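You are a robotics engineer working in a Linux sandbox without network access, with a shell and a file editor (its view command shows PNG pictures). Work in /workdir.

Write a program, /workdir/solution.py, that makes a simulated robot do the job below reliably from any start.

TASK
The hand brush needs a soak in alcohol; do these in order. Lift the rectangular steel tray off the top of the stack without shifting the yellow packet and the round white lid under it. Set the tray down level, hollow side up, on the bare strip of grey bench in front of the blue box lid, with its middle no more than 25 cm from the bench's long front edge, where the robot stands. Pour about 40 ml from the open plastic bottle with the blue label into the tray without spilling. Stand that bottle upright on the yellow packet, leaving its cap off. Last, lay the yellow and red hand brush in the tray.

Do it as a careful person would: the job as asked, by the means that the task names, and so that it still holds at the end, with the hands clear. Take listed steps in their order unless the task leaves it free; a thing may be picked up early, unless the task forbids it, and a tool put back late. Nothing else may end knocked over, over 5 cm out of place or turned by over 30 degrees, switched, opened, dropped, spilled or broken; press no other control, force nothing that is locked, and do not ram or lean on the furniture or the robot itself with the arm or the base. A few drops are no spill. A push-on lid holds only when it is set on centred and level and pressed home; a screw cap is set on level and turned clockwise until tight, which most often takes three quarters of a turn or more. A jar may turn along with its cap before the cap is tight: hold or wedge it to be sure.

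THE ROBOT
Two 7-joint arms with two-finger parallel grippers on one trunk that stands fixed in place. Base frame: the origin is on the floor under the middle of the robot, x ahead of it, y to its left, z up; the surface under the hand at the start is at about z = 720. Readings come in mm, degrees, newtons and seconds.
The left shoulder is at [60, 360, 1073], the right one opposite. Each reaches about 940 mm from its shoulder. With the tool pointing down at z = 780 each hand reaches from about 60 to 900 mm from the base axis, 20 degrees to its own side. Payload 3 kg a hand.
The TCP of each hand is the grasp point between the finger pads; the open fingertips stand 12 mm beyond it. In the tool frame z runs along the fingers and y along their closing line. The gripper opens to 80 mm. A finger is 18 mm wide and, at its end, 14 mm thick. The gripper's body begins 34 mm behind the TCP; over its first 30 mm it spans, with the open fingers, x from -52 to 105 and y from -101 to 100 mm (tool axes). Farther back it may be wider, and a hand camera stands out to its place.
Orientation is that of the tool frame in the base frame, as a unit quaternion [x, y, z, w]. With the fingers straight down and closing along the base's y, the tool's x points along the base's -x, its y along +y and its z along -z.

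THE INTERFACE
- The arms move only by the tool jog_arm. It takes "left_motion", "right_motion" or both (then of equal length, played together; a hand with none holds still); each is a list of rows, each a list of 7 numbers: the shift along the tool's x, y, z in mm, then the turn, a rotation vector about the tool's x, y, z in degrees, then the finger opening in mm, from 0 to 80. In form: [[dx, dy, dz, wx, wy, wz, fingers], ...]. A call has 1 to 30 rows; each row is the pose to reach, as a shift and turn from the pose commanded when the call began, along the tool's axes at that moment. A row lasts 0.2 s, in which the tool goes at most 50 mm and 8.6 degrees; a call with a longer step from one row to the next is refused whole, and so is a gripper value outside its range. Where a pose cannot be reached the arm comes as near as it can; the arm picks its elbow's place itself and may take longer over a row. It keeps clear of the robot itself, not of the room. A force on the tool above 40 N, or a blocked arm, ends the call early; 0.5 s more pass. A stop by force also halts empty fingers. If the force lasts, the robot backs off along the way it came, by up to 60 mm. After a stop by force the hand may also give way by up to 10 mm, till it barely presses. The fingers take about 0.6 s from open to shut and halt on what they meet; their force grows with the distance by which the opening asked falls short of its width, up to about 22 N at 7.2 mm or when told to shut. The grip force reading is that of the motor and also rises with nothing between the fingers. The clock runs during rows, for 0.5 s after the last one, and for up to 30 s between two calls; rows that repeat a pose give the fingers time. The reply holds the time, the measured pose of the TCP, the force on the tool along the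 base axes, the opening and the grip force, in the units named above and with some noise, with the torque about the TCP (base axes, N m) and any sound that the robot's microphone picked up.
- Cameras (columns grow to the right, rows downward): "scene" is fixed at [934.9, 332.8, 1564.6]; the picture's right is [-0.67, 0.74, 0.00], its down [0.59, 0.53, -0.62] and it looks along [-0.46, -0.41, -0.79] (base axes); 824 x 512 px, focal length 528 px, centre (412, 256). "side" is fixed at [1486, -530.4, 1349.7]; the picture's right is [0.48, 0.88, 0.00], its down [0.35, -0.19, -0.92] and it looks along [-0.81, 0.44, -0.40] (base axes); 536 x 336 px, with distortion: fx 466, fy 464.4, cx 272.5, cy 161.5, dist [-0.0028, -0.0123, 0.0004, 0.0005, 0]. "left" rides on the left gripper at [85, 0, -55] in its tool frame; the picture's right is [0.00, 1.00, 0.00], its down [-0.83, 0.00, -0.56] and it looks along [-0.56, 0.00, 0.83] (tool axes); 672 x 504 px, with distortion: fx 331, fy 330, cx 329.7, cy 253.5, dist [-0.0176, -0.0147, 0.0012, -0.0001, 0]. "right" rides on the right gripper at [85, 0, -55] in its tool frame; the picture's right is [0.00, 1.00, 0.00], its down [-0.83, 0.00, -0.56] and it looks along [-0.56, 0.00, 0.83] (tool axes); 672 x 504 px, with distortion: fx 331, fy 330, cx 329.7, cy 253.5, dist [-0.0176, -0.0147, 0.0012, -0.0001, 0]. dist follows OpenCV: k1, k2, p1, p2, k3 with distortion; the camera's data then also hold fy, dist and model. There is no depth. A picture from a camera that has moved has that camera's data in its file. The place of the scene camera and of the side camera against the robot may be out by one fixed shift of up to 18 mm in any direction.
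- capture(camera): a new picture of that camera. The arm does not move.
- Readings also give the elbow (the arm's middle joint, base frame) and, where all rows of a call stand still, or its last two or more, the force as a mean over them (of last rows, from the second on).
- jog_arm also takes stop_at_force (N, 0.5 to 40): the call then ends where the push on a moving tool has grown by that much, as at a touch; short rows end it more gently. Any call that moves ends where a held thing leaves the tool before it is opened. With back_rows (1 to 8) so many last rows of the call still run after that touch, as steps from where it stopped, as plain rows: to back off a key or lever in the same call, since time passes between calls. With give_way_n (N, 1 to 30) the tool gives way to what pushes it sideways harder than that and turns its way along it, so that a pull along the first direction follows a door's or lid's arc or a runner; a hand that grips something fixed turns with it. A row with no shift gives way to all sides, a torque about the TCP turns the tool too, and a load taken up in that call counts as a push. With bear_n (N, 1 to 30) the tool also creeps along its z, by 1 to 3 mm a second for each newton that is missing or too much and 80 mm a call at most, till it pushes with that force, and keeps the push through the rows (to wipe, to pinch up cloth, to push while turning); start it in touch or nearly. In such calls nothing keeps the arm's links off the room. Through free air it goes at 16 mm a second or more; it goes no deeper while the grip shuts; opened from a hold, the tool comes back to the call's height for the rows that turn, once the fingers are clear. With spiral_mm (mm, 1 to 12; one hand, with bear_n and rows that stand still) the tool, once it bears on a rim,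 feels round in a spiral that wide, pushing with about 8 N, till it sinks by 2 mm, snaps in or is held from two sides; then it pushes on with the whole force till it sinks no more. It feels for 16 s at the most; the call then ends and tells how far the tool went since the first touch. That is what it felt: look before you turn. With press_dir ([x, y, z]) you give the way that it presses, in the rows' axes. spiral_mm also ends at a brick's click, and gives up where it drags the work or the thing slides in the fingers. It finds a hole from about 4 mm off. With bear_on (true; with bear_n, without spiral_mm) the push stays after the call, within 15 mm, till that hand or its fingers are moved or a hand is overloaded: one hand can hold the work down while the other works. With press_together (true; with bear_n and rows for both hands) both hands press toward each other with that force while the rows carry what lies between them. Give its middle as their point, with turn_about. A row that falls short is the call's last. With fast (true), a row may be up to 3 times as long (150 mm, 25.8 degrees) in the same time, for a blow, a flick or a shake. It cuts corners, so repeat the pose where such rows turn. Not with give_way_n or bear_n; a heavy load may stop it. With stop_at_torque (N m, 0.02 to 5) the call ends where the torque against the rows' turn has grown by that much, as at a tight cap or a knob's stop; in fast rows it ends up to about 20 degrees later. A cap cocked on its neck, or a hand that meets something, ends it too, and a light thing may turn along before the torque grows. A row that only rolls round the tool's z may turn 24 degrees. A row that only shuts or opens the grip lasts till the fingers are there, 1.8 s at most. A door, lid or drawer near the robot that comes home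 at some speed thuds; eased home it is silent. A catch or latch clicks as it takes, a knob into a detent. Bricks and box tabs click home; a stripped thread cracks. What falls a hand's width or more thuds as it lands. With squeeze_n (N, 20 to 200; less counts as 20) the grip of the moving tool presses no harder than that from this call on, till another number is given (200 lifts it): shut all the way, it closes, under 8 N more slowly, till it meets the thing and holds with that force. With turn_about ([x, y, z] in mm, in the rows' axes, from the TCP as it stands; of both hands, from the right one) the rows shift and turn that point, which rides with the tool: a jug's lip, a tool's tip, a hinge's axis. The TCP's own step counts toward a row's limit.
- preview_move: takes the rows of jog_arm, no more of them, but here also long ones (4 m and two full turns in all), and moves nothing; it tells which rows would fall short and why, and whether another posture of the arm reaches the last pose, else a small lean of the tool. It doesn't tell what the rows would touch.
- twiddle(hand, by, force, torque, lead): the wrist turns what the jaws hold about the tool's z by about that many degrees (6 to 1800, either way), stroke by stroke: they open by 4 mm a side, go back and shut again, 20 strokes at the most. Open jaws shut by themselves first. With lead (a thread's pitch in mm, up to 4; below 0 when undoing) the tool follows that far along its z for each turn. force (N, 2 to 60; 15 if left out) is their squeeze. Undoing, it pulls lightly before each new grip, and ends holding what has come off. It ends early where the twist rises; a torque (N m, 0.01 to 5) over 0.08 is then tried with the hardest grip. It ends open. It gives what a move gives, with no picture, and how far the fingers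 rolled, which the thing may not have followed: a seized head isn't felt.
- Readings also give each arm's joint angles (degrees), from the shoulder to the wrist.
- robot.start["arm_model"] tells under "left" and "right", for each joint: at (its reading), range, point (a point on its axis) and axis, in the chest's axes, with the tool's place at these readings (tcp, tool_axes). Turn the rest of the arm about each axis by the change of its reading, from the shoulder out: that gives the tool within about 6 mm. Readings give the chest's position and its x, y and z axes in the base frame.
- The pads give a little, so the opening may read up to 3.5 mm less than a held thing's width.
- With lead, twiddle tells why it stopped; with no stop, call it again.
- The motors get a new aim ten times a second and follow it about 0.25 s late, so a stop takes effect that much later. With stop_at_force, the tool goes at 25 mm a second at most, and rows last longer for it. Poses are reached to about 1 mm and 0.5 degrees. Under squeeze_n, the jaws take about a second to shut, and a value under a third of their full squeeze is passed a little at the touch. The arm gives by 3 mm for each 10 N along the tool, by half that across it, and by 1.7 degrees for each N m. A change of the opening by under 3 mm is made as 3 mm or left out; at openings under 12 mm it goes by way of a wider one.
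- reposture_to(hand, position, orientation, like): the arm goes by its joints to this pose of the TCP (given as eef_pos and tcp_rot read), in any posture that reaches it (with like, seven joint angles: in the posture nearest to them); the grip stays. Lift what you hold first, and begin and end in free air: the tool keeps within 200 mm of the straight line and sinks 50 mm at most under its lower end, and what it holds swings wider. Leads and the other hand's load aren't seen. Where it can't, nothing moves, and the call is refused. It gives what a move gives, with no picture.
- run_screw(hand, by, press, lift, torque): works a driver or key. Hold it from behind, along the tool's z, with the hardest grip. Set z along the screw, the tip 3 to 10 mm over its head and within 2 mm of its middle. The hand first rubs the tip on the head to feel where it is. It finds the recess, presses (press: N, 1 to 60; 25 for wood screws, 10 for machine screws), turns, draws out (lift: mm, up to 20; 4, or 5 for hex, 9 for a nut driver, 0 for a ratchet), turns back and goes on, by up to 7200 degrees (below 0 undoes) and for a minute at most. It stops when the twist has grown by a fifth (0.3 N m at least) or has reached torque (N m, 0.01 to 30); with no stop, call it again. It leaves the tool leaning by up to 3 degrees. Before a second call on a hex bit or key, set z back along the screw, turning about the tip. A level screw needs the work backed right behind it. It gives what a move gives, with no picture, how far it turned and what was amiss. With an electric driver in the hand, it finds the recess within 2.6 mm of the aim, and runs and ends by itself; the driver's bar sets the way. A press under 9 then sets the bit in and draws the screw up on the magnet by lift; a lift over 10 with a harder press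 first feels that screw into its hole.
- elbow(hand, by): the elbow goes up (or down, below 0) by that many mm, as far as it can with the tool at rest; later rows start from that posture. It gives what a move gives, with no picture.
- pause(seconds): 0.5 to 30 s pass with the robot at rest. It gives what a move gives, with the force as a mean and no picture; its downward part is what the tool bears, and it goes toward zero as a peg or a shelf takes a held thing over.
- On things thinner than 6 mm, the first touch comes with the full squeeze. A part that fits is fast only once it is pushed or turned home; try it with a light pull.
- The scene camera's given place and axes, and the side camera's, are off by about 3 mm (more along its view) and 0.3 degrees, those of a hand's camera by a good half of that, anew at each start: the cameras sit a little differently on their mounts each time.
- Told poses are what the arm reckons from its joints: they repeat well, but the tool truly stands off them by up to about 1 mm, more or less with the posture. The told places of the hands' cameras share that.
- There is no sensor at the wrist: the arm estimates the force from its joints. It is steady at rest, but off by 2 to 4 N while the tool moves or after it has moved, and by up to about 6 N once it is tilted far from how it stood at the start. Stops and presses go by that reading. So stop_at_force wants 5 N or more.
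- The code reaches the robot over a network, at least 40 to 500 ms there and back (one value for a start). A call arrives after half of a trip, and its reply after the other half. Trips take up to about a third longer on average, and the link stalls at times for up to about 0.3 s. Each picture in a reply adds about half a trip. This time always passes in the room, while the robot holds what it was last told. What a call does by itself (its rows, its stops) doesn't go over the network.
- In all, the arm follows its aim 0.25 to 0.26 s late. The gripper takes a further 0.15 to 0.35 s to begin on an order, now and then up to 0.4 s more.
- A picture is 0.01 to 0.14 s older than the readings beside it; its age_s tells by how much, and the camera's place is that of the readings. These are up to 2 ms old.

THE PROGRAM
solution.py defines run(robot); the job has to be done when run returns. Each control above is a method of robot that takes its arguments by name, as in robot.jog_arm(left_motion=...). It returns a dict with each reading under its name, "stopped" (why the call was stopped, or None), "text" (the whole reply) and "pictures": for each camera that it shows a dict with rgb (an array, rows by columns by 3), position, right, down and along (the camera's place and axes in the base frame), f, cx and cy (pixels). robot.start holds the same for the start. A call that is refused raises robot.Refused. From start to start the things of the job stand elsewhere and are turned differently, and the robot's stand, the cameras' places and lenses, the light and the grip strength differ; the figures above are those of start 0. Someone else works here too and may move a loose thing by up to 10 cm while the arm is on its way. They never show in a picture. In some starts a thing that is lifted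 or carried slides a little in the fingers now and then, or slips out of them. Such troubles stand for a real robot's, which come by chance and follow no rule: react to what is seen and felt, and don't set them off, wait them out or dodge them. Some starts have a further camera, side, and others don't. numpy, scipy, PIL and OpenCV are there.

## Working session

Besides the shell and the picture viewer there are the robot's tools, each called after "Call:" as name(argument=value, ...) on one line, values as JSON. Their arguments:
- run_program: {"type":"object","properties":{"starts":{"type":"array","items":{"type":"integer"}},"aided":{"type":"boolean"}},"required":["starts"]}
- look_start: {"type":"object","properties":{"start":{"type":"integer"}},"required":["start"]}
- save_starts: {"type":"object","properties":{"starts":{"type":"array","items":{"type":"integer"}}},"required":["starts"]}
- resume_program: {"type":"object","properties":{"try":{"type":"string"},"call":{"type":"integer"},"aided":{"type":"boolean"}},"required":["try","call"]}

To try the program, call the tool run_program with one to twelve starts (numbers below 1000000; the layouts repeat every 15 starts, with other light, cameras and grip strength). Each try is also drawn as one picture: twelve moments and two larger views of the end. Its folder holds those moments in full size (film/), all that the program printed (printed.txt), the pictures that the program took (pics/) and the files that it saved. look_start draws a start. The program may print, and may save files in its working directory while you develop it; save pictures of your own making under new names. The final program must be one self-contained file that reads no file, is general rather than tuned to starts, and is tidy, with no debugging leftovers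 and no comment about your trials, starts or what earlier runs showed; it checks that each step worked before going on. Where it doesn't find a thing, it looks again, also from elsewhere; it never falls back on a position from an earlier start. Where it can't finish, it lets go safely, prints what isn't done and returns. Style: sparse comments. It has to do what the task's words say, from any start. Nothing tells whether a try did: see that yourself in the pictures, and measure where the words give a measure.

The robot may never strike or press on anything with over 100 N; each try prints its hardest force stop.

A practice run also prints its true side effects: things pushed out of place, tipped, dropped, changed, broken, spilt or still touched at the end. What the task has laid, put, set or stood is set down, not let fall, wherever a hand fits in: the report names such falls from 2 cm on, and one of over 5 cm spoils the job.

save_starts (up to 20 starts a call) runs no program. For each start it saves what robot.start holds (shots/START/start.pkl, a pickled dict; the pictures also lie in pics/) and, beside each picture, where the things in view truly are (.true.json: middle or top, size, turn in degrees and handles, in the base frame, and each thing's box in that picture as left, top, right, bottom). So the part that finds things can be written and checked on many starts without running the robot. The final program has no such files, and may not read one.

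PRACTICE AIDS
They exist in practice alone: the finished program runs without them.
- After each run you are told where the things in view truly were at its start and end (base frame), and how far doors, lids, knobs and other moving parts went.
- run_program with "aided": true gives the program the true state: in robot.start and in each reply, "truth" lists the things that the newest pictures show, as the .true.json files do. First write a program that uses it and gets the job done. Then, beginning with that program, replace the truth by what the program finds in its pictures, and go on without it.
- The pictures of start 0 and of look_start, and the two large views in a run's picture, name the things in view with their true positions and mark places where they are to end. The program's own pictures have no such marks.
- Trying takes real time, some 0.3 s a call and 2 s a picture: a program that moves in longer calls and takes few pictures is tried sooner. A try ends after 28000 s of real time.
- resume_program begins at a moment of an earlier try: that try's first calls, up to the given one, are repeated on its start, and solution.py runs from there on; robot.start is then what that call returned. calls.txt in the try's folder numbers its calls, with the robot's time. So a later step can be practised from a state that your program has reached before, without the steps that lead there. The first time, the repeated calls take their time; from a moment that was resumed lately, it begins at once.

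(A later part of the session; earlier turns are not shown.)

Call:
run_program(starts=[123,124,125,126,127,128,129,130,131,132,133,134])

```text
start 123: the program ran to its end; ended at 144 s after 104 calls; force stops 0; side effects: none; picture: runs/038_start123/film.png
truly, at the start (base frame, mm): steel dish for used swabs middle [380.0, 0.0, 771.0], turned -90.0 degrees; bench front top [378.0, 170.0, 720.0], turned -90.0 degrees; alcohol refill bottle middle [483.0, -346.0, 795.0], turned -1.0 degrees; yellow taped packet middle [380.0, 0.0, 747.0], turned -90.0 degrees; yellow hand brush middle [820.0, 62.0, 732.0], turned -73.0 degrees; blue screw cap middle [500.0, -250.0, 728.0], turned -90.0 degrees; black right sandal middle [716.0, 259.0, 760.0], turned 136.0 degrees; pale blue toothbrush middle [715.0, 91.0, 727.0], turned 95.0 degrees; steel pump dish middle [930.0, 242.0, 815.0], slid to -0.0 (shut 0.0, open 6.0); cream brush cup middle [610.0, -570.0, 768.0], turned -90.0 degrees
truly, at the end (base frame, mm): steel dish for used swabs middle [404.0, 215.0, 729.0], turned -90.0 degrees; bench front top [378.0, 170.0, 720.0], turned -90.0 degrees; alcohol refill bottle middle [379.0, -6.0, 837.0], turned 37.0 degrees; yellow taped packet middle [380.0, 0.0, 747.0], turned -90.0 degrees; yellow hand brush middle [403.0, 238.0, 738.0], turned -91.0 degrees; blue screw cap middle [500.0, -250.0, 728.0], turned -90.0 degrees; cream brush cup middle [610.0, -570.0, 768.0], turned -90.0 degrees; black right sandal middle [716.0, 259.0, 760.0], turned 136.0 degrees
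truly, parts that move: steel pump dish slides from 0 (shut) to 6 (open) mm: -0 at the start, -0 to -0 on the way, -0 at the end
Poured about 34 ml.
All steps are done.

start 124: the program ran to its end; ended at 144 s after 104 calls; force stops 0; side effects: none; picture: runs/038_start124/film.png
truly, at the start (base frame, mm): steel dish for used swabs middle [380.0, 50.0, 771.0], turned -90.0 degrees; bench front top [378.0, 220.0, 720.0], turned -90.0 degrees; alcohol refill bottle middle [420.0, -232.0, 795.0], turned 78.0 degrees; yellow taped packet middle [380.0, 50.0, 747.0], turned -90.0 degrees; yellow hand brush middle [820.0, 112.0, 732.0], turned -73.0 degrees; blue screw cap middle [500.0, -200.0, 728.0], turned -90.0 degrees; black right sandal middle [716.0, 309.0, 760.0], turned 136.0 degrees; white wipe middle [775.0, -41.0, 750.0], its own corners [[770.0, 37.0, 747.0], [708.0, -105.0, 721.0], [822.0, -129.0, 720.0], [794.0, 31.0, 744.0]], 58% lying open; yellow tape roll middle [780.0, 2.0, 735.0], turned -50.0 degrees; pale blue toothbrush middle [715.0, 141.0, 727.0], turned 95.0 degrees; steel pump dish middle [930.0, 292.0, 815.0], slid to -0.0 (shut 0.0, open 6.0)
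truly, at the end (base frame, mm): steel dish for used swabs middle [406.0, 265.0, 729.0], turned -90.0 degrees; bench front top [378.0, 220.0, 720.0], turned -90.0 degrees; alcohol refill bottle middle [379.0, 46.0, 837.0], turned 103.0 degrees; yellow taped packet middle [380.0, 50.0, 747.0], turned -90.0 degrees; yellow hand brush middle [407.0, 287.0, 738.0], turned -91.0 degrees; blue screw cap middle [500.0, -200.0, 728.0], turned -90.0 degrees; cream brush cup middle [610.0, -520.0, 768.0], turned -90.0 degrees; black right sandal middle [716.0, 309.0, 760.0], turned 136.0 degrees
truly, parts that move: steel pump dish slides from 0 (shut) to 6 (open) mm: -0 at the start, -0 to -0 on the way, -0 at the end
Poured about 37 ml.
All steps are done.

start 125: the program ran to its end; ended at 148 s after 105 calls; force stops 0; side effects: none; picture: runs/038_start125/film.png
truly, at the start (base frame, mm): steel dish for used swabs middle [380.0, 0.0, 771.0], turned -90.0 degrees; bench front top [378.0, 170.0, 720.0], turned -90.0 degrees; alcohol refill bottle middle [402.0, -351.0, 795.0], turned 105.0 degrees; yellow taped packet middle [380.0, 0.0, 747.0], turned -90.0 degrees; yellow hand brush middle [820.0, 62.0, 732.0], turned -73.0 degrees; black right sandal middle [716.0, 259.0, 760.0], turned 136.0 degrees; blue screw cap middle [500.0, -250.0, 728.0], turned -90.0 degrees; pale blue toothbrush middle [715.0, 91.0, 727.0], turned 95.0 degrees; white pail lid middle [380.0, 0.0, 726.0], turned -90.0 degrees; steel pump dish middle [930.0, 242.0, 815.0], slid to -0.0 (shut 0.0, open 6.0); steel pump collar middle [930.0, 242.0, 768.0], turned -81.0 degrees; cotton swab middle [868.0, 389.0, 747.0], turned -74.0 degrees; cotton swab middle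 [867.0, 384.0, 741.0], turned -66.0 degrees; cotton swab middle [865.0, 395.0, 743.0], turned -99.0 degrees; cotton swab middle [870.0, 394.0, 743.0], turned -99.0 degrees; cotton swab middle [871.0, 386.0, 741.0], turned -66.0 degrees
truly, at the end (base frame, mm): steel dish for used swabs middle [407.0, 215.0, 729.0], turned -90.0 degrees; bench front top [378.0, 170.0, 720.0], turned -90.0 degrees; alcohol refill bottle middle [378.0, -3.0, 837.0], turned 125.0 degrees; yellow taped packet middle [380.0, 0.0, 747.0], turned -90.0 degrees; yellow hand brush middle [407.0, 238.0, 738.0], turned -90.0 degrees; blue screw cap middle [500.0, -250.0, 728.0], turned -90.0 degrees; cream brush cup middle [610.0, -570.0, 768.0], turned -90.0 degrees; black right sandal middle [716.0, 259.0, 760.0], turned 136.0 degrees
truly, parts that move: steel pump dish slides from 0 (shut) to 6 (open) mm: -0 at the start, -0 to -0 on the way, -0 at the end
Poured about 38 ml.
All steps are done.

start 126: the program ran to its end; ended at 139 s after 104 calls; force stops 0; side effects: none; picture: runs/038_start126/film.png
truly, at the start (base frame, mm): steel dish for used swabs middle [380.0, 0.0, 771.0], turned -90.0 degrees; bench front top [378.0, 170.0, 720.0], turned -90.0 degrees; alcohol refill bottle middle [362.0, -130.0, 795.0], turned 14.0 degrees; yellow taped packet middle [380.0, 0.0, 747.0], turned -90.0 degrees; yellow hand brush middle [820.0, 62.0, 732.0], turned -73.0 degrees; black right sandal middle [716.0, 259.0, 760.0], turned 136.0 degrees; pale blue toothbrush middle [715.0, 91.0, 727.0], turned 95.0 degrees; steel pump dish middle [930.0, 242.0, 815.0], slid to -0.0 (shut 0.0, open 6.0); steel pump collar middle [930.0, 242.0, 768.0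], turned -81.0 degrees; blue screw cap middle [500.0, -250.0, 728.0], turned -90.0 degrees; cotton swab middle [868.0, 389.0, 747.0], turned -74.0 degrees; cotton swab middle [867.0, 384.0, 741.0], turned -66.0 degrees; cotton swab middle [865.0, 395.0, 743.0], turned -99.0 degrees; cotton swab middle [871.0, 386.0, 741.0], turned -66.0 degrees; cotton swab middle [870.0, 394.0, 743.0], turned -99.0 degrees; cotton swab middle [871.0, 380.0, 735.0], turned -51.0 degrees
truly, at the end (base frame, mm): steel dish for used swabs middle [405.0, 213.0, 729.0], turned -90.0 degrees; bench front top [378.0, 170.0, 720.0], turned -90.0 degrees; alcohol refill bottle middle [379.0, -6.0, 837.0], turned 29.0 degrees; yellow taped packet middle [380.0, 0.0, 747.0], turned -90.0 degrees; yellow hand brush middle [405.0, 237.0, 738.0], turned -91.0 degrees; blue screw cap middle [500.0, -250.0, 728.0], turned -90.0 degrees; cream brush cup middle [610.0, -570.0, 768.0], turned -90.0 degrees; black right sandal middle [716.0, 259.0, 760.0], turned 136.0 degrees
truly, parts that move: steel pump dish slides from 0 (shut) to 6 (open) mm: -0 at the start, -0 to -0 on the way, -0 at the end
Poured about 41 ml.
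All steps are done.

start 127: the program ran to its end; ended at 156 s after 105 calls; force stops 0; side effects: none; picture: runs/038_start127/film.png
truly, at the start (base frame, mm): steel dish for used swabs middle [380.0, 0.0, 771.0], turned -90.0 degrees; bench front top [378.0, 170.0, 720.0], turned -90.0 degrees; alcohol refill bottle middle [504.0, -39.0, 795.0], turned -101.0 degrees; yellow taped packet middle [380.0, 0.0, 747.0], turned -90.0 degrees; yellow hand brush middle [820.0, 62.0, 732.0], turned -73.0 degrees; black right sandal middle [716.0, 259.0, 760.0], turned 136.0 degrees; blue screw cap middle [500.0, -250.0, 728.0], turned -90.0 degrees; white wipe middle [775.0, -91.0, 750.0], its own corners [[769.0, -13.0, 747.0], [708.0, -155.0, 721.0], [822.0, -179.0, 720.0], [794.0, -19.0, 744.0]], 58% lying open; cream brush cup middle [610.0, -570.0, 768.0], turned -90.0 degrees
truly, at the end (base frame, mm): steel dish for used swabs middle [405.0, 214.0, 729.0], turned -90.0 degrees; bench front top [378.0, 170.0, 720.0], turned -90.0 degrees; alcohol refill bottle middle [379.0, -4.0, 837.0], turned -56.0 degrees; yellow taped packet middle [380.0, 0.0, 747.0], turned -90.0 degrees; yellow hand brush middle [406.0, 238.0, 738.0], turned -90.0 degrees; blue screw cap middle [500.0, -250.0, 728.0], turned -90.0 degrees; cream brush cup middle [610.0, -570.0, 768.0], turned -90.0 degrees; black right sandal middle [716.0, 259.0, 760.0], turned 136.0 degrees
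truly, parts that move: steel pump dish slides from 0 (shut) to 6 (open) mm: -0 at the start, -0 to -0 on the way, -0 at the end
Poured about 36 ml.
All steps are done.

start 128: the program ran to its end; ended at 245 s after 153 calls; force stops 0; side effects: none; picture: runs/038_start128/film.png
truly, at the start (base frame, mm): steel dish for used swabs middle [430.0, 50.0, 771.0], turned -90.0 degrees; bench front top [428.0, 220.0, 720.0], turned -90.0 degrees; alcohol refill bottle middle [383.0, -257.0, 795.0], turned 8.0 degrees; yellow taped packet middle [430.0, 50.0, 747.0], turned -90.0 degrees; yellow hand brush middle [870.0, 112.0, 732.0], turned -73.0 degrees; blue screw cap middle [550.0, -200.0, 728.0], turned -90.0 degrees; cream brush cup middle [660.0, -520.0, 768.0], turned -90.0 degrees; black right sandal middle [766.0, 309.0, 760.0], turned 136.0 degrees; white pail lid middle [430.0, 50.0, 726.0], turned -90.0 degrees; white wipe middle [825.0, -41.0, 750.0], its own corners [[820.0, 37.0, 747.0], [758.0, -105.0, 721.0], [872.0, -129.0, 720.0], [844.0, 31.0, 744.0]], 58% lying open
truly, at the end (base frame, mm): steel dish for used swabs middle [456.0, 262.0, 729.0], turned -90.0 degrees; bench front top [428.0, 220.0, 720.0], turned -90.0 degrees; alcohol refill bottle middle [428.0, 45.0, 837.0], turned 10.0 degrees; yellow taped packet middle [430.0, 50.0, 747.0], turned -90.0 degrees; yellow hand brush middle [453.0, 285.0, 738.0], turned -91.0 degrees; blue screw cap middle [550.0, -200.0, 728.0], turned -90.0 degrees; cream brush cup middle [660.0, -520.0, 768.0], turned -90.0 degrees; black right sandal middle [766.0, 309.0, 760.0], turned 136.0 degrees
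truly, parts that move: steel pump dish slides from 0 (shut) to 6 (open) mm: -0 at the start, -0 to -0 on the way, -0 at the end
Poured about 41 ml.
All steps are done.

start 129: the program ran to its end; ended at 209 s after 127 calls; force stops 0; side effects: none; picture: runs/038_start129/film.png
truly, at the start (base frame, mm): steel dish for used swabs middle [430.0, 50.0, 771.0], turned -90.0 degrees; bench front top [428.0, 220.0, 720.0], turned -90.0 degrees; alcohol refill bottle middle [387.0, -306.0, 795.0], turned 5.0 degrees; yellow taped packet middle [430.0, 50.0, 747.0], turned -90.0 degrees; yellow hand brush middle [870.0, 112.0, 732.0], turned -73.0 degrees; blue screw cap middle [550.0, -200.0, 728.0], turned -90.0 degrees; white wipe middle [825.0, -41.0, 750.0], its own corners [[820.0, 37.0, 747.0], [758.0, -105.0, 721.0], [872.0, -129.0, 720.0], [844.0, 31.0, 744.0]], 58% lying open; black right sandal middle [766.0, 309.0, 760.0], turned 136.0 degrees; cream brush cup middle [660.0, -520.0, 768.0], turned -90.0 degrees; yellow tape roll middle [830.0, 2.0, 735.0], turned -50.0 degrees
truly, at the end (base frame, mm): steel dish for used swabs middle [454.0, 265.0, 729.0], turned -90.0 degrees; bench front top [428.0, 220.0, 720.0], turned -90.0 degrees; alcohol refill bottle middle [428.0, 45.0, 837.0], turned 8.0 degrees; yellow taped packet middle [430.0, 50.0, 747.0], turned -90.0 degrees; yellow hand brush middle [451.0, 288.0, 738.0], turned -90.0 degrees; blue screw cap middle [550.0, -200.0, 728.0], turned -90.0 degrees; cream brush cup middle [660.0, -520.0, 768.0], turned -90.0 degrees; black right sandal middle [766.0, 309.0, 760.0], turned 136.0 degrees
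truly, parts that move: steel pump dish slides from 0 (shut) to 6 (open) mm: -0 at the start, -0 to -0 on the way, -0 at the end
Poured about 45 ml.
All steps are done.

start 130: the program ran to its end; ended at 164 s after 105 calls; force stops 0; side effects: none; picture: runs/038_start130/film.png
truly, at the start (base frame, mm): steel dish for used swabs middle [380.0, 0.0, 771.0], turned -90.0 degrees; bench front top [378.0, 170.0, 720.0], turned -90.0 degrees; alcohol refill bottle middle [469.0, -382.0, 795.0], turned -85.0 degrees; yellow taped packet middle [380.0, 0.0, 747.0], turned -90.0 degrees; yellow hand brush middle [820.0, 62.0, 732.0], turned -73.0 degrees; blue screw cap middle [500.0, -250.0, 728.0], turned -90.0 degrees; black right sandal middle [716.0, 259.0, 760.0], turned 136.0 degrees; cream brush cup middle [610.0, -570.0, 768.0], turned -90.0 degrees; pale blue toothbrush middle [715.0, 91.0, 727.0], turned 95.0 degrees; white pail lid middle [380.0, 0.0, 726.0], turned -90.0 degrees; white wipe middle [775.0, -91.0, 750.0], its own corners [[769.0, -13.0, 747.0], [708.0, -155.0, 721.0], [822.0, -179.0, 720.0], [794.0, -19.0, 744.0]], 58% lying open
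truly, at the end (base frame, mm): steel dish for used swabs middle [406.0, 216.0, 729.0], turned -90.0 degrees; bench front top [378.0, 170.0, 720.0], turned -90.0 degrees; alcohol refill bottle middle [378.0, -3.0, 837.0], turned -50.0 degrees; yellow taped packet middle [380.0, 0.0, 747.0], turned -90.0 degrees; yellow hand brush middle [404.0, 236.0, 738.0], turned -90.0 degrees; blue screw cap middle [500.0, -250.0, 728.0], turned -90.0 degrees; cream brush cup middle [610.0, -570.0, 768.0], turned -90.0 degrees; black right sandal middle [716.0, 259.0, 760.0], turned 136.0 degrees
truly, parts that move: steel pump dish slides from 0 (shut) to 6 (open) mm: -0 at the start, -0 to -0 on the way, -0 at the end
Poured about 39 ml.
All steps are done.

start 131: the program ran to its end; ended at 141 s after 105 calls; force stops 0; side effects: none; picture: runs/038_start131/film.png
truly, at the start (base frame, mm): steel dish for used swabs middle [380.0, 0.0, 771.0], turned -90.0 degrees; bench front top [378.0, 170.0, 720.0], turned -90.0 degrees; alcohol refill bottle middle [287.0, -350.0, 795.0], turned 156.0 degrees; yellow taped packet middle [380.0, 0.0, 747.0], turned -90.0 degrees; yellow hand brush middle [820.0, 62.0, 732.0], turned -73.0 degrees; blue screw cap middle [500.0, -250.0, 728.0], turned -90.0 degrees; black right sandal middle [716.0, 260.0, 760.0], turned 136.0 degrees; pale blue toothbrush middle [715.0, 91.0, 727.0], turned 95.0 degrees; steel pump dish middle [930.0, 242.0, 815.0], slid to -0.0 (shut 0.0, open 6.0); steel pump collar middle [930.0, 242.0, 768.0], turned -81.0 degrees; glass pump bottle middle [930.0, 242.0, 760.0], turned -81.0 degrees; white pail lid middle [380.0, 0.0, 726.0], turned -90.0 degrees; cotton swab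 middle [868.0, 389.0, 747.0], turned -74.0 degrees; white bowl middle [918.0, 130.0, 750.0], turned -90.0 degrees; cotton swab middle [867.0, 384.0, 741.0], turned -66.0 degrees; cotton swab middle [865.0, 396.0, 743.0], turned -99.0 degrees
truly, at the end (base frame, mm): steel dish for used swabs middle [405.0, 215.0, 729.0], turned -90.0 degrees; bench front top [378.0, 170.0, 720.0], turned -90.0 degrees; alcohol refill bottle middle [378.0, -5.0, 837.0], turned 160.0 degrees; yellow taped packet middle [380.0, 0.0, 747.0], turned -90.0 degrees; yellow hand brush middle [402.0, 238.0, 738.0], turned -91.0 degrees; blue screw cap middle [500.0, -250.0, 728.0], turned -90.0 degrees; cream brush cup middle [610.0, -570.0, 768.0], turned -90.0 degrees; black right sandal middle [716.0, 260.0, 760.0], turned 136.0 degrees
truly, parts that move: steel pump dish slides from 0 (shut) to 6 (open) mm: -0 at the start, -0 to -0 on the way, -0 at the end
Poured about 38 ml.
All steps are done.

start 132: the program ran to its end; ended at 240 s after 134 calls; force stops 0; side effects: none; picture: runs/038_start132/film.png
truly, at the start (base frame, mm): steel dish for used swabs middle [380.0, -50.0, 771.0], turned -90.0 degrees; bench front top [378.0, 120.0, 720.0], turned -90.0 degrees; alcohol refill bottle middle [348.0, -279.0, 795.0], turned 98.0 degrees; yellow taped packet middle [380.0, -50.0, 747.0], turned -90.0 degrees; yellow hand brush middle [820.0, 12.0, 732.0], turned -73.0 degrees; blue screw cap middle [500.0, -300.0, 728.0], turned -90.0 degrees; black right sandal middle [716.0, 210.0, 760.0], turned 136.0 degrees; pale blue toothbrush middle [715.0, 41.0, 727.0], turned 95.0 degrees; white pail lid middle [380.0, -50.0, 726.0], turned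 -90.0 degrees; steel pump dish middle [930.0, 192.0, 815.0], slid to -0.0 (shut 0.0, open 6.0); yellow tape roll middle [780.0, -98.0, 735.0], turned -50.0 degrees
truly, at the end (base frame, mm): steel dish for used swabs middle [404.0, 164.0, 729.0], turned -90.0 degrees; bench front top [378.0, 120.0, 720.0], turned -90.0 degrees; alcohol refill bottle middle [379.0, -52.0, 837.0], turned 110.0 degrees; yellow taped packet middle [380.0, -50.0, 747.0], turned -90.0 degrees; yellow hand brush middle [403.0, 186.0, 738.0], turned -90.0 degrees; blue screw cap middle [500.0, -300.0, 728.0], turned -90.0 degrees; cream brush cup middle [610.0, -620.0, 768.0], turned -90.0 degrees; white pail lid middle [380.0, -50.0, 726.0], turned -90.0 degrees
truly, parts that move: steel pump dish slides from 0 (shut) to 6 (open) mm: -0 at the start, -0 to -0 on the way, -0 at the end
Poured about 41 ml.
All steps are done.

start 133: the program ran to its end; ended at 145 s after 105 calls; force stops 0; side effects: none; picture: runs/038_start133/film.png
truly, at the start (base frame, mm): steel dish for used swabs middle [380.0, 0.0, 771.0], turned -90.0 degrees; bench front top [378.0, 170.0, 720.0], turned -90.0 degrees; alcohol refill bottle middle [346.0, -385.0, 795.0], turned -36.0 degrees; yellow taped packet middle [380.0, 0.0, 747.0], turned -90.0 degrees; yellow hand brush middle [820.0, 62.0, 732.0], turned -73.0 degrees; blue screw cap middle [500.0, -250.0, 728.0], turned -90.0 degrees; white pail lid middle [380.0, 0.0, 726.0], turned -90.0 degrees; pale blue toothbrush middle [715.0, 91.0, 727.0], turned 95.0 degrees; black right sandal middle [716.0, 259.0, 760.0], turned 136.0 degrees; white wipe middle [775.0, -91.0, 750.0], its own corners [[769.0,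 -13.0, 747.0], [708.0, -155.0, 721.0], [822.0, -179.0, 720.0], [794.0, -19.0, 744.0]], 58% lying open
truly, at the end (base frame, mm): steel dish for used swabs middle [405.0, 215.0, 729.0], turned -90.0 degrees; bench front top [378.0, 170.0, 720.0], turned -90.0 degrees; alcohol refill bottle middle [379.0, -5.0, 837.0], turned -21.0 degrees; yellow taped packet middle [380.0, 0.0, 747.0], turned -90.0 degrees; yellow hand brush middle [405.0, 239.0, 738.0], turned -91.0 degrees; blue screw cap middle [500.0, -250.0, 728.0], turned -90.0 degrees; cream brush cup middle [610.0, -570.0, 768.0], turned -90.0 degrees; black right sandal middle [716.0, 259.0, 760.0], turned 136.0 degrees
truly, parts that move: steel pump dish slides from 0 (shut) to 6 (open) mm: -0 at the start, -0 to -0 on the way, -0 at the end
Poured about 38 ml.
All steps are done.

start 134: the program ran to its end; ended at 156 s after 104 calls; force stops 0; side effects: none; picture: runs/038_start134/film.png
truly, at the start (base frame, mm): steel dish for used swabs middle [380.0, 50.0, 771.0], turned -90.0 degrees; bench front top [378.0, 220.0, 720.0], turned -90.0 degrees; alcohol refill bottle middle [456.0, -298.0, 795.0], turned 76.0 degrees; yellow taped packet middle [380.0, 50.0, 747.0], turned -90.0 degrees; yellow hand brush middle [820.0, 112.0, 732.0], turned -73.0 degrees; blue screw cap middle [500.0, -200.0, 728.0], turned -90.0 degrees; black right sandal middle [716.0, 309.0, 760.0], turned 136.0 degrees; pale blue toothbrush middle [715.0, 141.0, 727.0], turned 95.0 degrees; white pail lid middle [380.0, 50.0, 726.0], turned -90.0 degrees; steel pump dish middle [930.0, 292.0, 815.0], slid to -0.0 (shut 0.0, open 6.0); white wipe middle [775.0, -41.0, 750.0], its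 own corners [[770.0, 37.0, 747.0], [708.0, -105.0, 721.0], [822.0, -129.0, 720.0], [794.0, 31.0, 744.0]], 58% lying open; steel pump collar middle [930.0, 292.0, 768.0], turned -81.0 degrees
truly, at the end (base frame, mm): steel dish for used swabs middle [403.0, 264.0, 729.0], turned -89.0 degrees; bench front top [378.0, 220.0, 720.0], turned -90.0 degrees; alcohol refill bottle middle [378.0, 47.0, 837.0], turned 108.0 degrees; yellow taped packet middle [380.0, 50.0, 747.0], turned -90.0 degrees; yellow hand brush middle [404.0, 286.0, 738.0], turned -90.0 degrees; blue screw cap middle [500.0, -200.0, 728.0], turned -90.0 degrees; cream brush cup middle [610.0, -520.0, 768.0], turned -90.0 degrees; black right sandal middle [716.0, 309.0, 760.0], turned 136.0 degrees
truly, parts that move: steel pump dish slides from 0 (shut) to 6 (open) mm: -0 at the start, -0 to -0 on the way, -0 at the end
Poured about 40 ml.
All steps are done.
```

```bash
cd /workdir; cmp solution.py src/main.py && echo same; for s in 128 129 132; do echo "== $s"; ls runs/038_start$s/pics | grep png | tr '\n' ' ' | sed 's/.png//g; s/_left/L/g; s/_right/R/g'; echo; awk '{printf "%s:%s ", $2, substr($4,1,3)}' runs/038_start$s/calls.txt | cut -c1-1500; echo; done
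```

```text
same
== 128
000L 000R 000_scene 000_side 003L 004R 008L 009R 012L 013R 017L 032L 035R 038R 040R 043R 045R 048R 049R 052R 053L 057R 060R 061R 063L 065R 066L 069R 072R 074R 077R 080R 083R 086R 087R 091R 093R 098R 100R 102R 105R 108R 110R 113R 115R 117R 119R 122R 124R 125R 128R 131L 132R 134R 139R 141R 143R 145L 148L 150L 152L 155L 165L 167L 170L 183L 
2.4:rep 4.0:rep 4.3:cap 4.9:cap 6.4:rep 9.7:rep 10.0:cap 10.5:cap 15.9:jog 16.2:cap 17.4:cap 19.4:jog 21.0:jog 21.3:cap 23.3:jog 25.2:jog 27.0:jog 30.0:jog 32.4:jog 35.7:jog 37.5:jog 39.4:jog 41.1:jog 43.1:jog 43.4:cap 46.2:jog 47.9:jog 48.2:cap 49.8:jog 50.2:cap 51.9:jog 52.2:cap 54.0:jog 54.3:cap 56.8:jog 57.1:cap 59.9:jog 60.4:cap 60.9:cap 62.5:jog 64.2:jog 64.5:cap 65.1:cap 71.5:jog 71.8:cap 73.2:jog 76.1:pau 76.5:cap 77.1:cap 77.6:cap 81.7:jog 82.0:cap 82.6:cap 85.9:jog 86.2:cap 89.4:jog 89.7:cap 92.3:jog 92.6:cap 94.9:jog 95.2:cap 101.3:pau 101.6:cap 107.7:jog 108.0:cap 110.0:jog 112.9:pau 113.3:cap 113.8:cap 120.1:jog 120.4:cap 122.9:jog 123.2:cap 125.9:jog 127.7:jog 129.6:jog 130.0:cap 131.7:jog 132.0:cap 133.7:jog 134.0:cap 135.7:jog 136.1:cap 137.3:jog 138.7:rep 139.1:cap 141.0:rep 141.3:cap 143.4:jog 143.7:cap 145.4:jog 145.7:cap 147.4:jog 147.7:cap 149.5:jog 149.8:cap 152.3:jog 152.6:cap 155.4:jog 155.7:cap 156.2:cap 157.9:jog 159.5:jog 159.8:cap 164.3:jog 164.6:cap 165.2:cap 166.5:jog 166.8:cap 169.7:jog 171.5:jog 173.3:jog 173.7:cap 175.4:jog 175.7:cap 177.3:jog 177.6:cap 180.6:jog 180.9:cap 184.8:rep 185.1:cap 188.8:rep 189.2:cap 192.3:jog 192.6:cap 194.6:jog 194.9:cap 197.8:jog 199.6:jog 201.2:jog 203.0:pau 204.9:jog 206.5:jog 207.9:jog 210.5:rep 210.9:cap 214.2:jog 214.5:cap 216.6:jog 216.9:cap 219.9:jog 222.2:jog 223.9:jog 225.9:jog 231.1:jog 233.3:jog 234.9:jog 236.5:jog 238.4:jog 240.0:jog 241.4:jog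 241.8:cap 244.6:jog 

== 129
000L 000R 000_scene 000_side 003L 005R 009L 010R 013L 014R 018L 033L 036R 039R 041R 044R 046R 049R 050R 060R 062R 065R 067R 069R 072R 074R 077R 078R 081R 082L 086R 089R 090R 092L 094R 095L 098R 100R 103R 105R 108R 110R 114R 115R 117L 118R 121R 126R 128R 130R 132L 135L 137L 140L 142L 155L 
2.2:rep 4.7:rep 5.1:cap 5.6:cap 7.4:rep 11.4:rep 11.8:cap 12.3:cap 17.7:jog 18.1:cap 19.2:cap 21.3:jog 22.9:jog 23.3:cap 25.4:jog 27.3:jog 29.1:jog 32.2:jog 34.3:jog 37.7:jog 39.6:jog 41.4:jog 43.1:jog 45.0:jog 45.4:cap 48.2:jog 50.0:jog 50.3:cap 52.0:jog 52.4:cap 54.0:jog 54.4:cap 56.2:jog 56.5:cap 59.3:jog 59.6:cap 62.6:jog 63.0:cap 63.6:cap 65.3:jog 67.1:jog 69.0:pau 70.2:jog 72.3:jog 74.0:jog 76.2:rep 76.5:cap 78.5:rep 78.9:cap 81.3:jog 81.6:cap 83.4:jog 83.7:cap 85.3:jog 85.7:cap 87.5:jog 87.9:cap 90.5:jog 90.9:cap 93.3:jog 93.8:cap 94.3:cap 96.1:jog 97.7:jog 98.1:cap 98.7:cap 105.6:jog 106.0:cap 107.3:jog 110.2:pau 110.6:cap 111.2:cap 111.9:cap 115.8:jog 116.2:cap 116.8:cap 119.9:jog 120.3:cap 123.2:jog 123.6:cap 126.3:jog 126.7:cap 129.2:jog 129.6:cap 135.7:pau 136.0:cap 142.0:jog 142.3:cap 143.7:jog 146.5:pau 146.9:cap 147.5:cap 150.3:jog 150.7:cap 151.3:cap 152.6:jog 153.0:cap 155.8:jog 157.6:jog 159.5:jog 159.8:cap 161.7:jog 162.1:cap 163.7:jog 164.1:cap 167.9:jog 168.2:cap 172.2:rep 172.6:cap 176.4:rep 176.8:cap 180.0:jog 180.4:cap 182.2:jog 182.5:cap 185.5:jog 187.4:jog 189.1:jog 190.9:jog 196.1:jog 199.1:jog 201.0:jog 202.9:jog 204.5:jog 206.0:jog 206.4:cap 209.2:jog 

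== 132
000L 000R 000_scene 000_side 003L 004R 009L 010R 013L 014R 018L 033L 037R 039R 042R 044R 047R 049R 050R 054R 055R 057R 060R 065R 068R 070R 072R 075R 077R 080R 082R 085R 086R 089R 091L 094R 097R 098R 100L 102R 103L 106R 108R 111R 113R 116R 118R 122R 123R 125L 126R 129R 134R 136R 138R 140L 143L 145L 147L 150L 164L 
2.4:rep 4.3:rep 4.8:cap 5.6:cap 7.4:rep 10.8:rep 11.5:cap 12.3:cap 18.2:jog 18.8:cap 20.4:cap 22.6:jog 24.8:jog 25.2:cap 27.6:jog 29.7:jog 31.8:jog 35.1:jog 37.4:jog 40.9:jog 42.7:jog 44.7:jog 46.6:jog 48.4:jog 49.0:cap 52.2:jog 54.3:jog 54.8:cap 56.8:jog 57.3:cap 59.4:jog 59.9:cap 62.1:jog 62.7:cap 65.6:jog 66.1:cap 68.8:jog 69.4:cap 70.2:cap 72.1:jog 73.9:jog 74.5:cap 75.3:cap 76.9:jog 77.6:cap 80.2:jog 80.7:cap 83.8:jog 85.8:jog 87.8:jog 88.3:cap 90.4:jog 91.0:cap 93.0:jog 93.5:cap 95.4:jog 96.0:cap 98.0:jog 98.5:cap 100.3:jog 100.9:cap 103.0:jog 103.5:cap 106.4:jog 106.9:cap 109.5:jog 110.2:cap 110.9:cap 113.0:jog 114.9:jog 115.4:cap 116.3:cap 122.4:jog 123.0:cap 124.6:jog 127.6:pau 128.1:cap 129.0:cap 129.8:cap 134.1:jog 134.6:cap 135.5:cap 139.1:jog 139.7:cap 142.9:jog 143.5:cap 146.5:jog 147.1:cap 149.8:jog 150.4:cap 156.8:pau 157.4:cap 163.6:jog 164.1:cap 165.7:jog 168.7:pau 169.3:cap 170.2:cap 173.3:jog 173.8:cap 174.7:cap 176.3:jog 176.9:cap 179.9:jog 182.2:jog 184.2:jog 184.7:cap 186.9:jog 187.4:cap 189.3:jog 189.9:cap 192.7:jog 193.3:cap 197.2:rep 197.8:cap 201.6:rep 202.1:cap 205.5:jog 206.1:cap 208.3:jog 208.8:cap 212.1:jog 214.1:jog 215.9:jog 217.9:jog 223.3:jog 226.0:jog 227.7:jog 229.8:jog 231.5:jog 233.5:jog 235.6:jog 236.1:cap 239.8:jog 
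```

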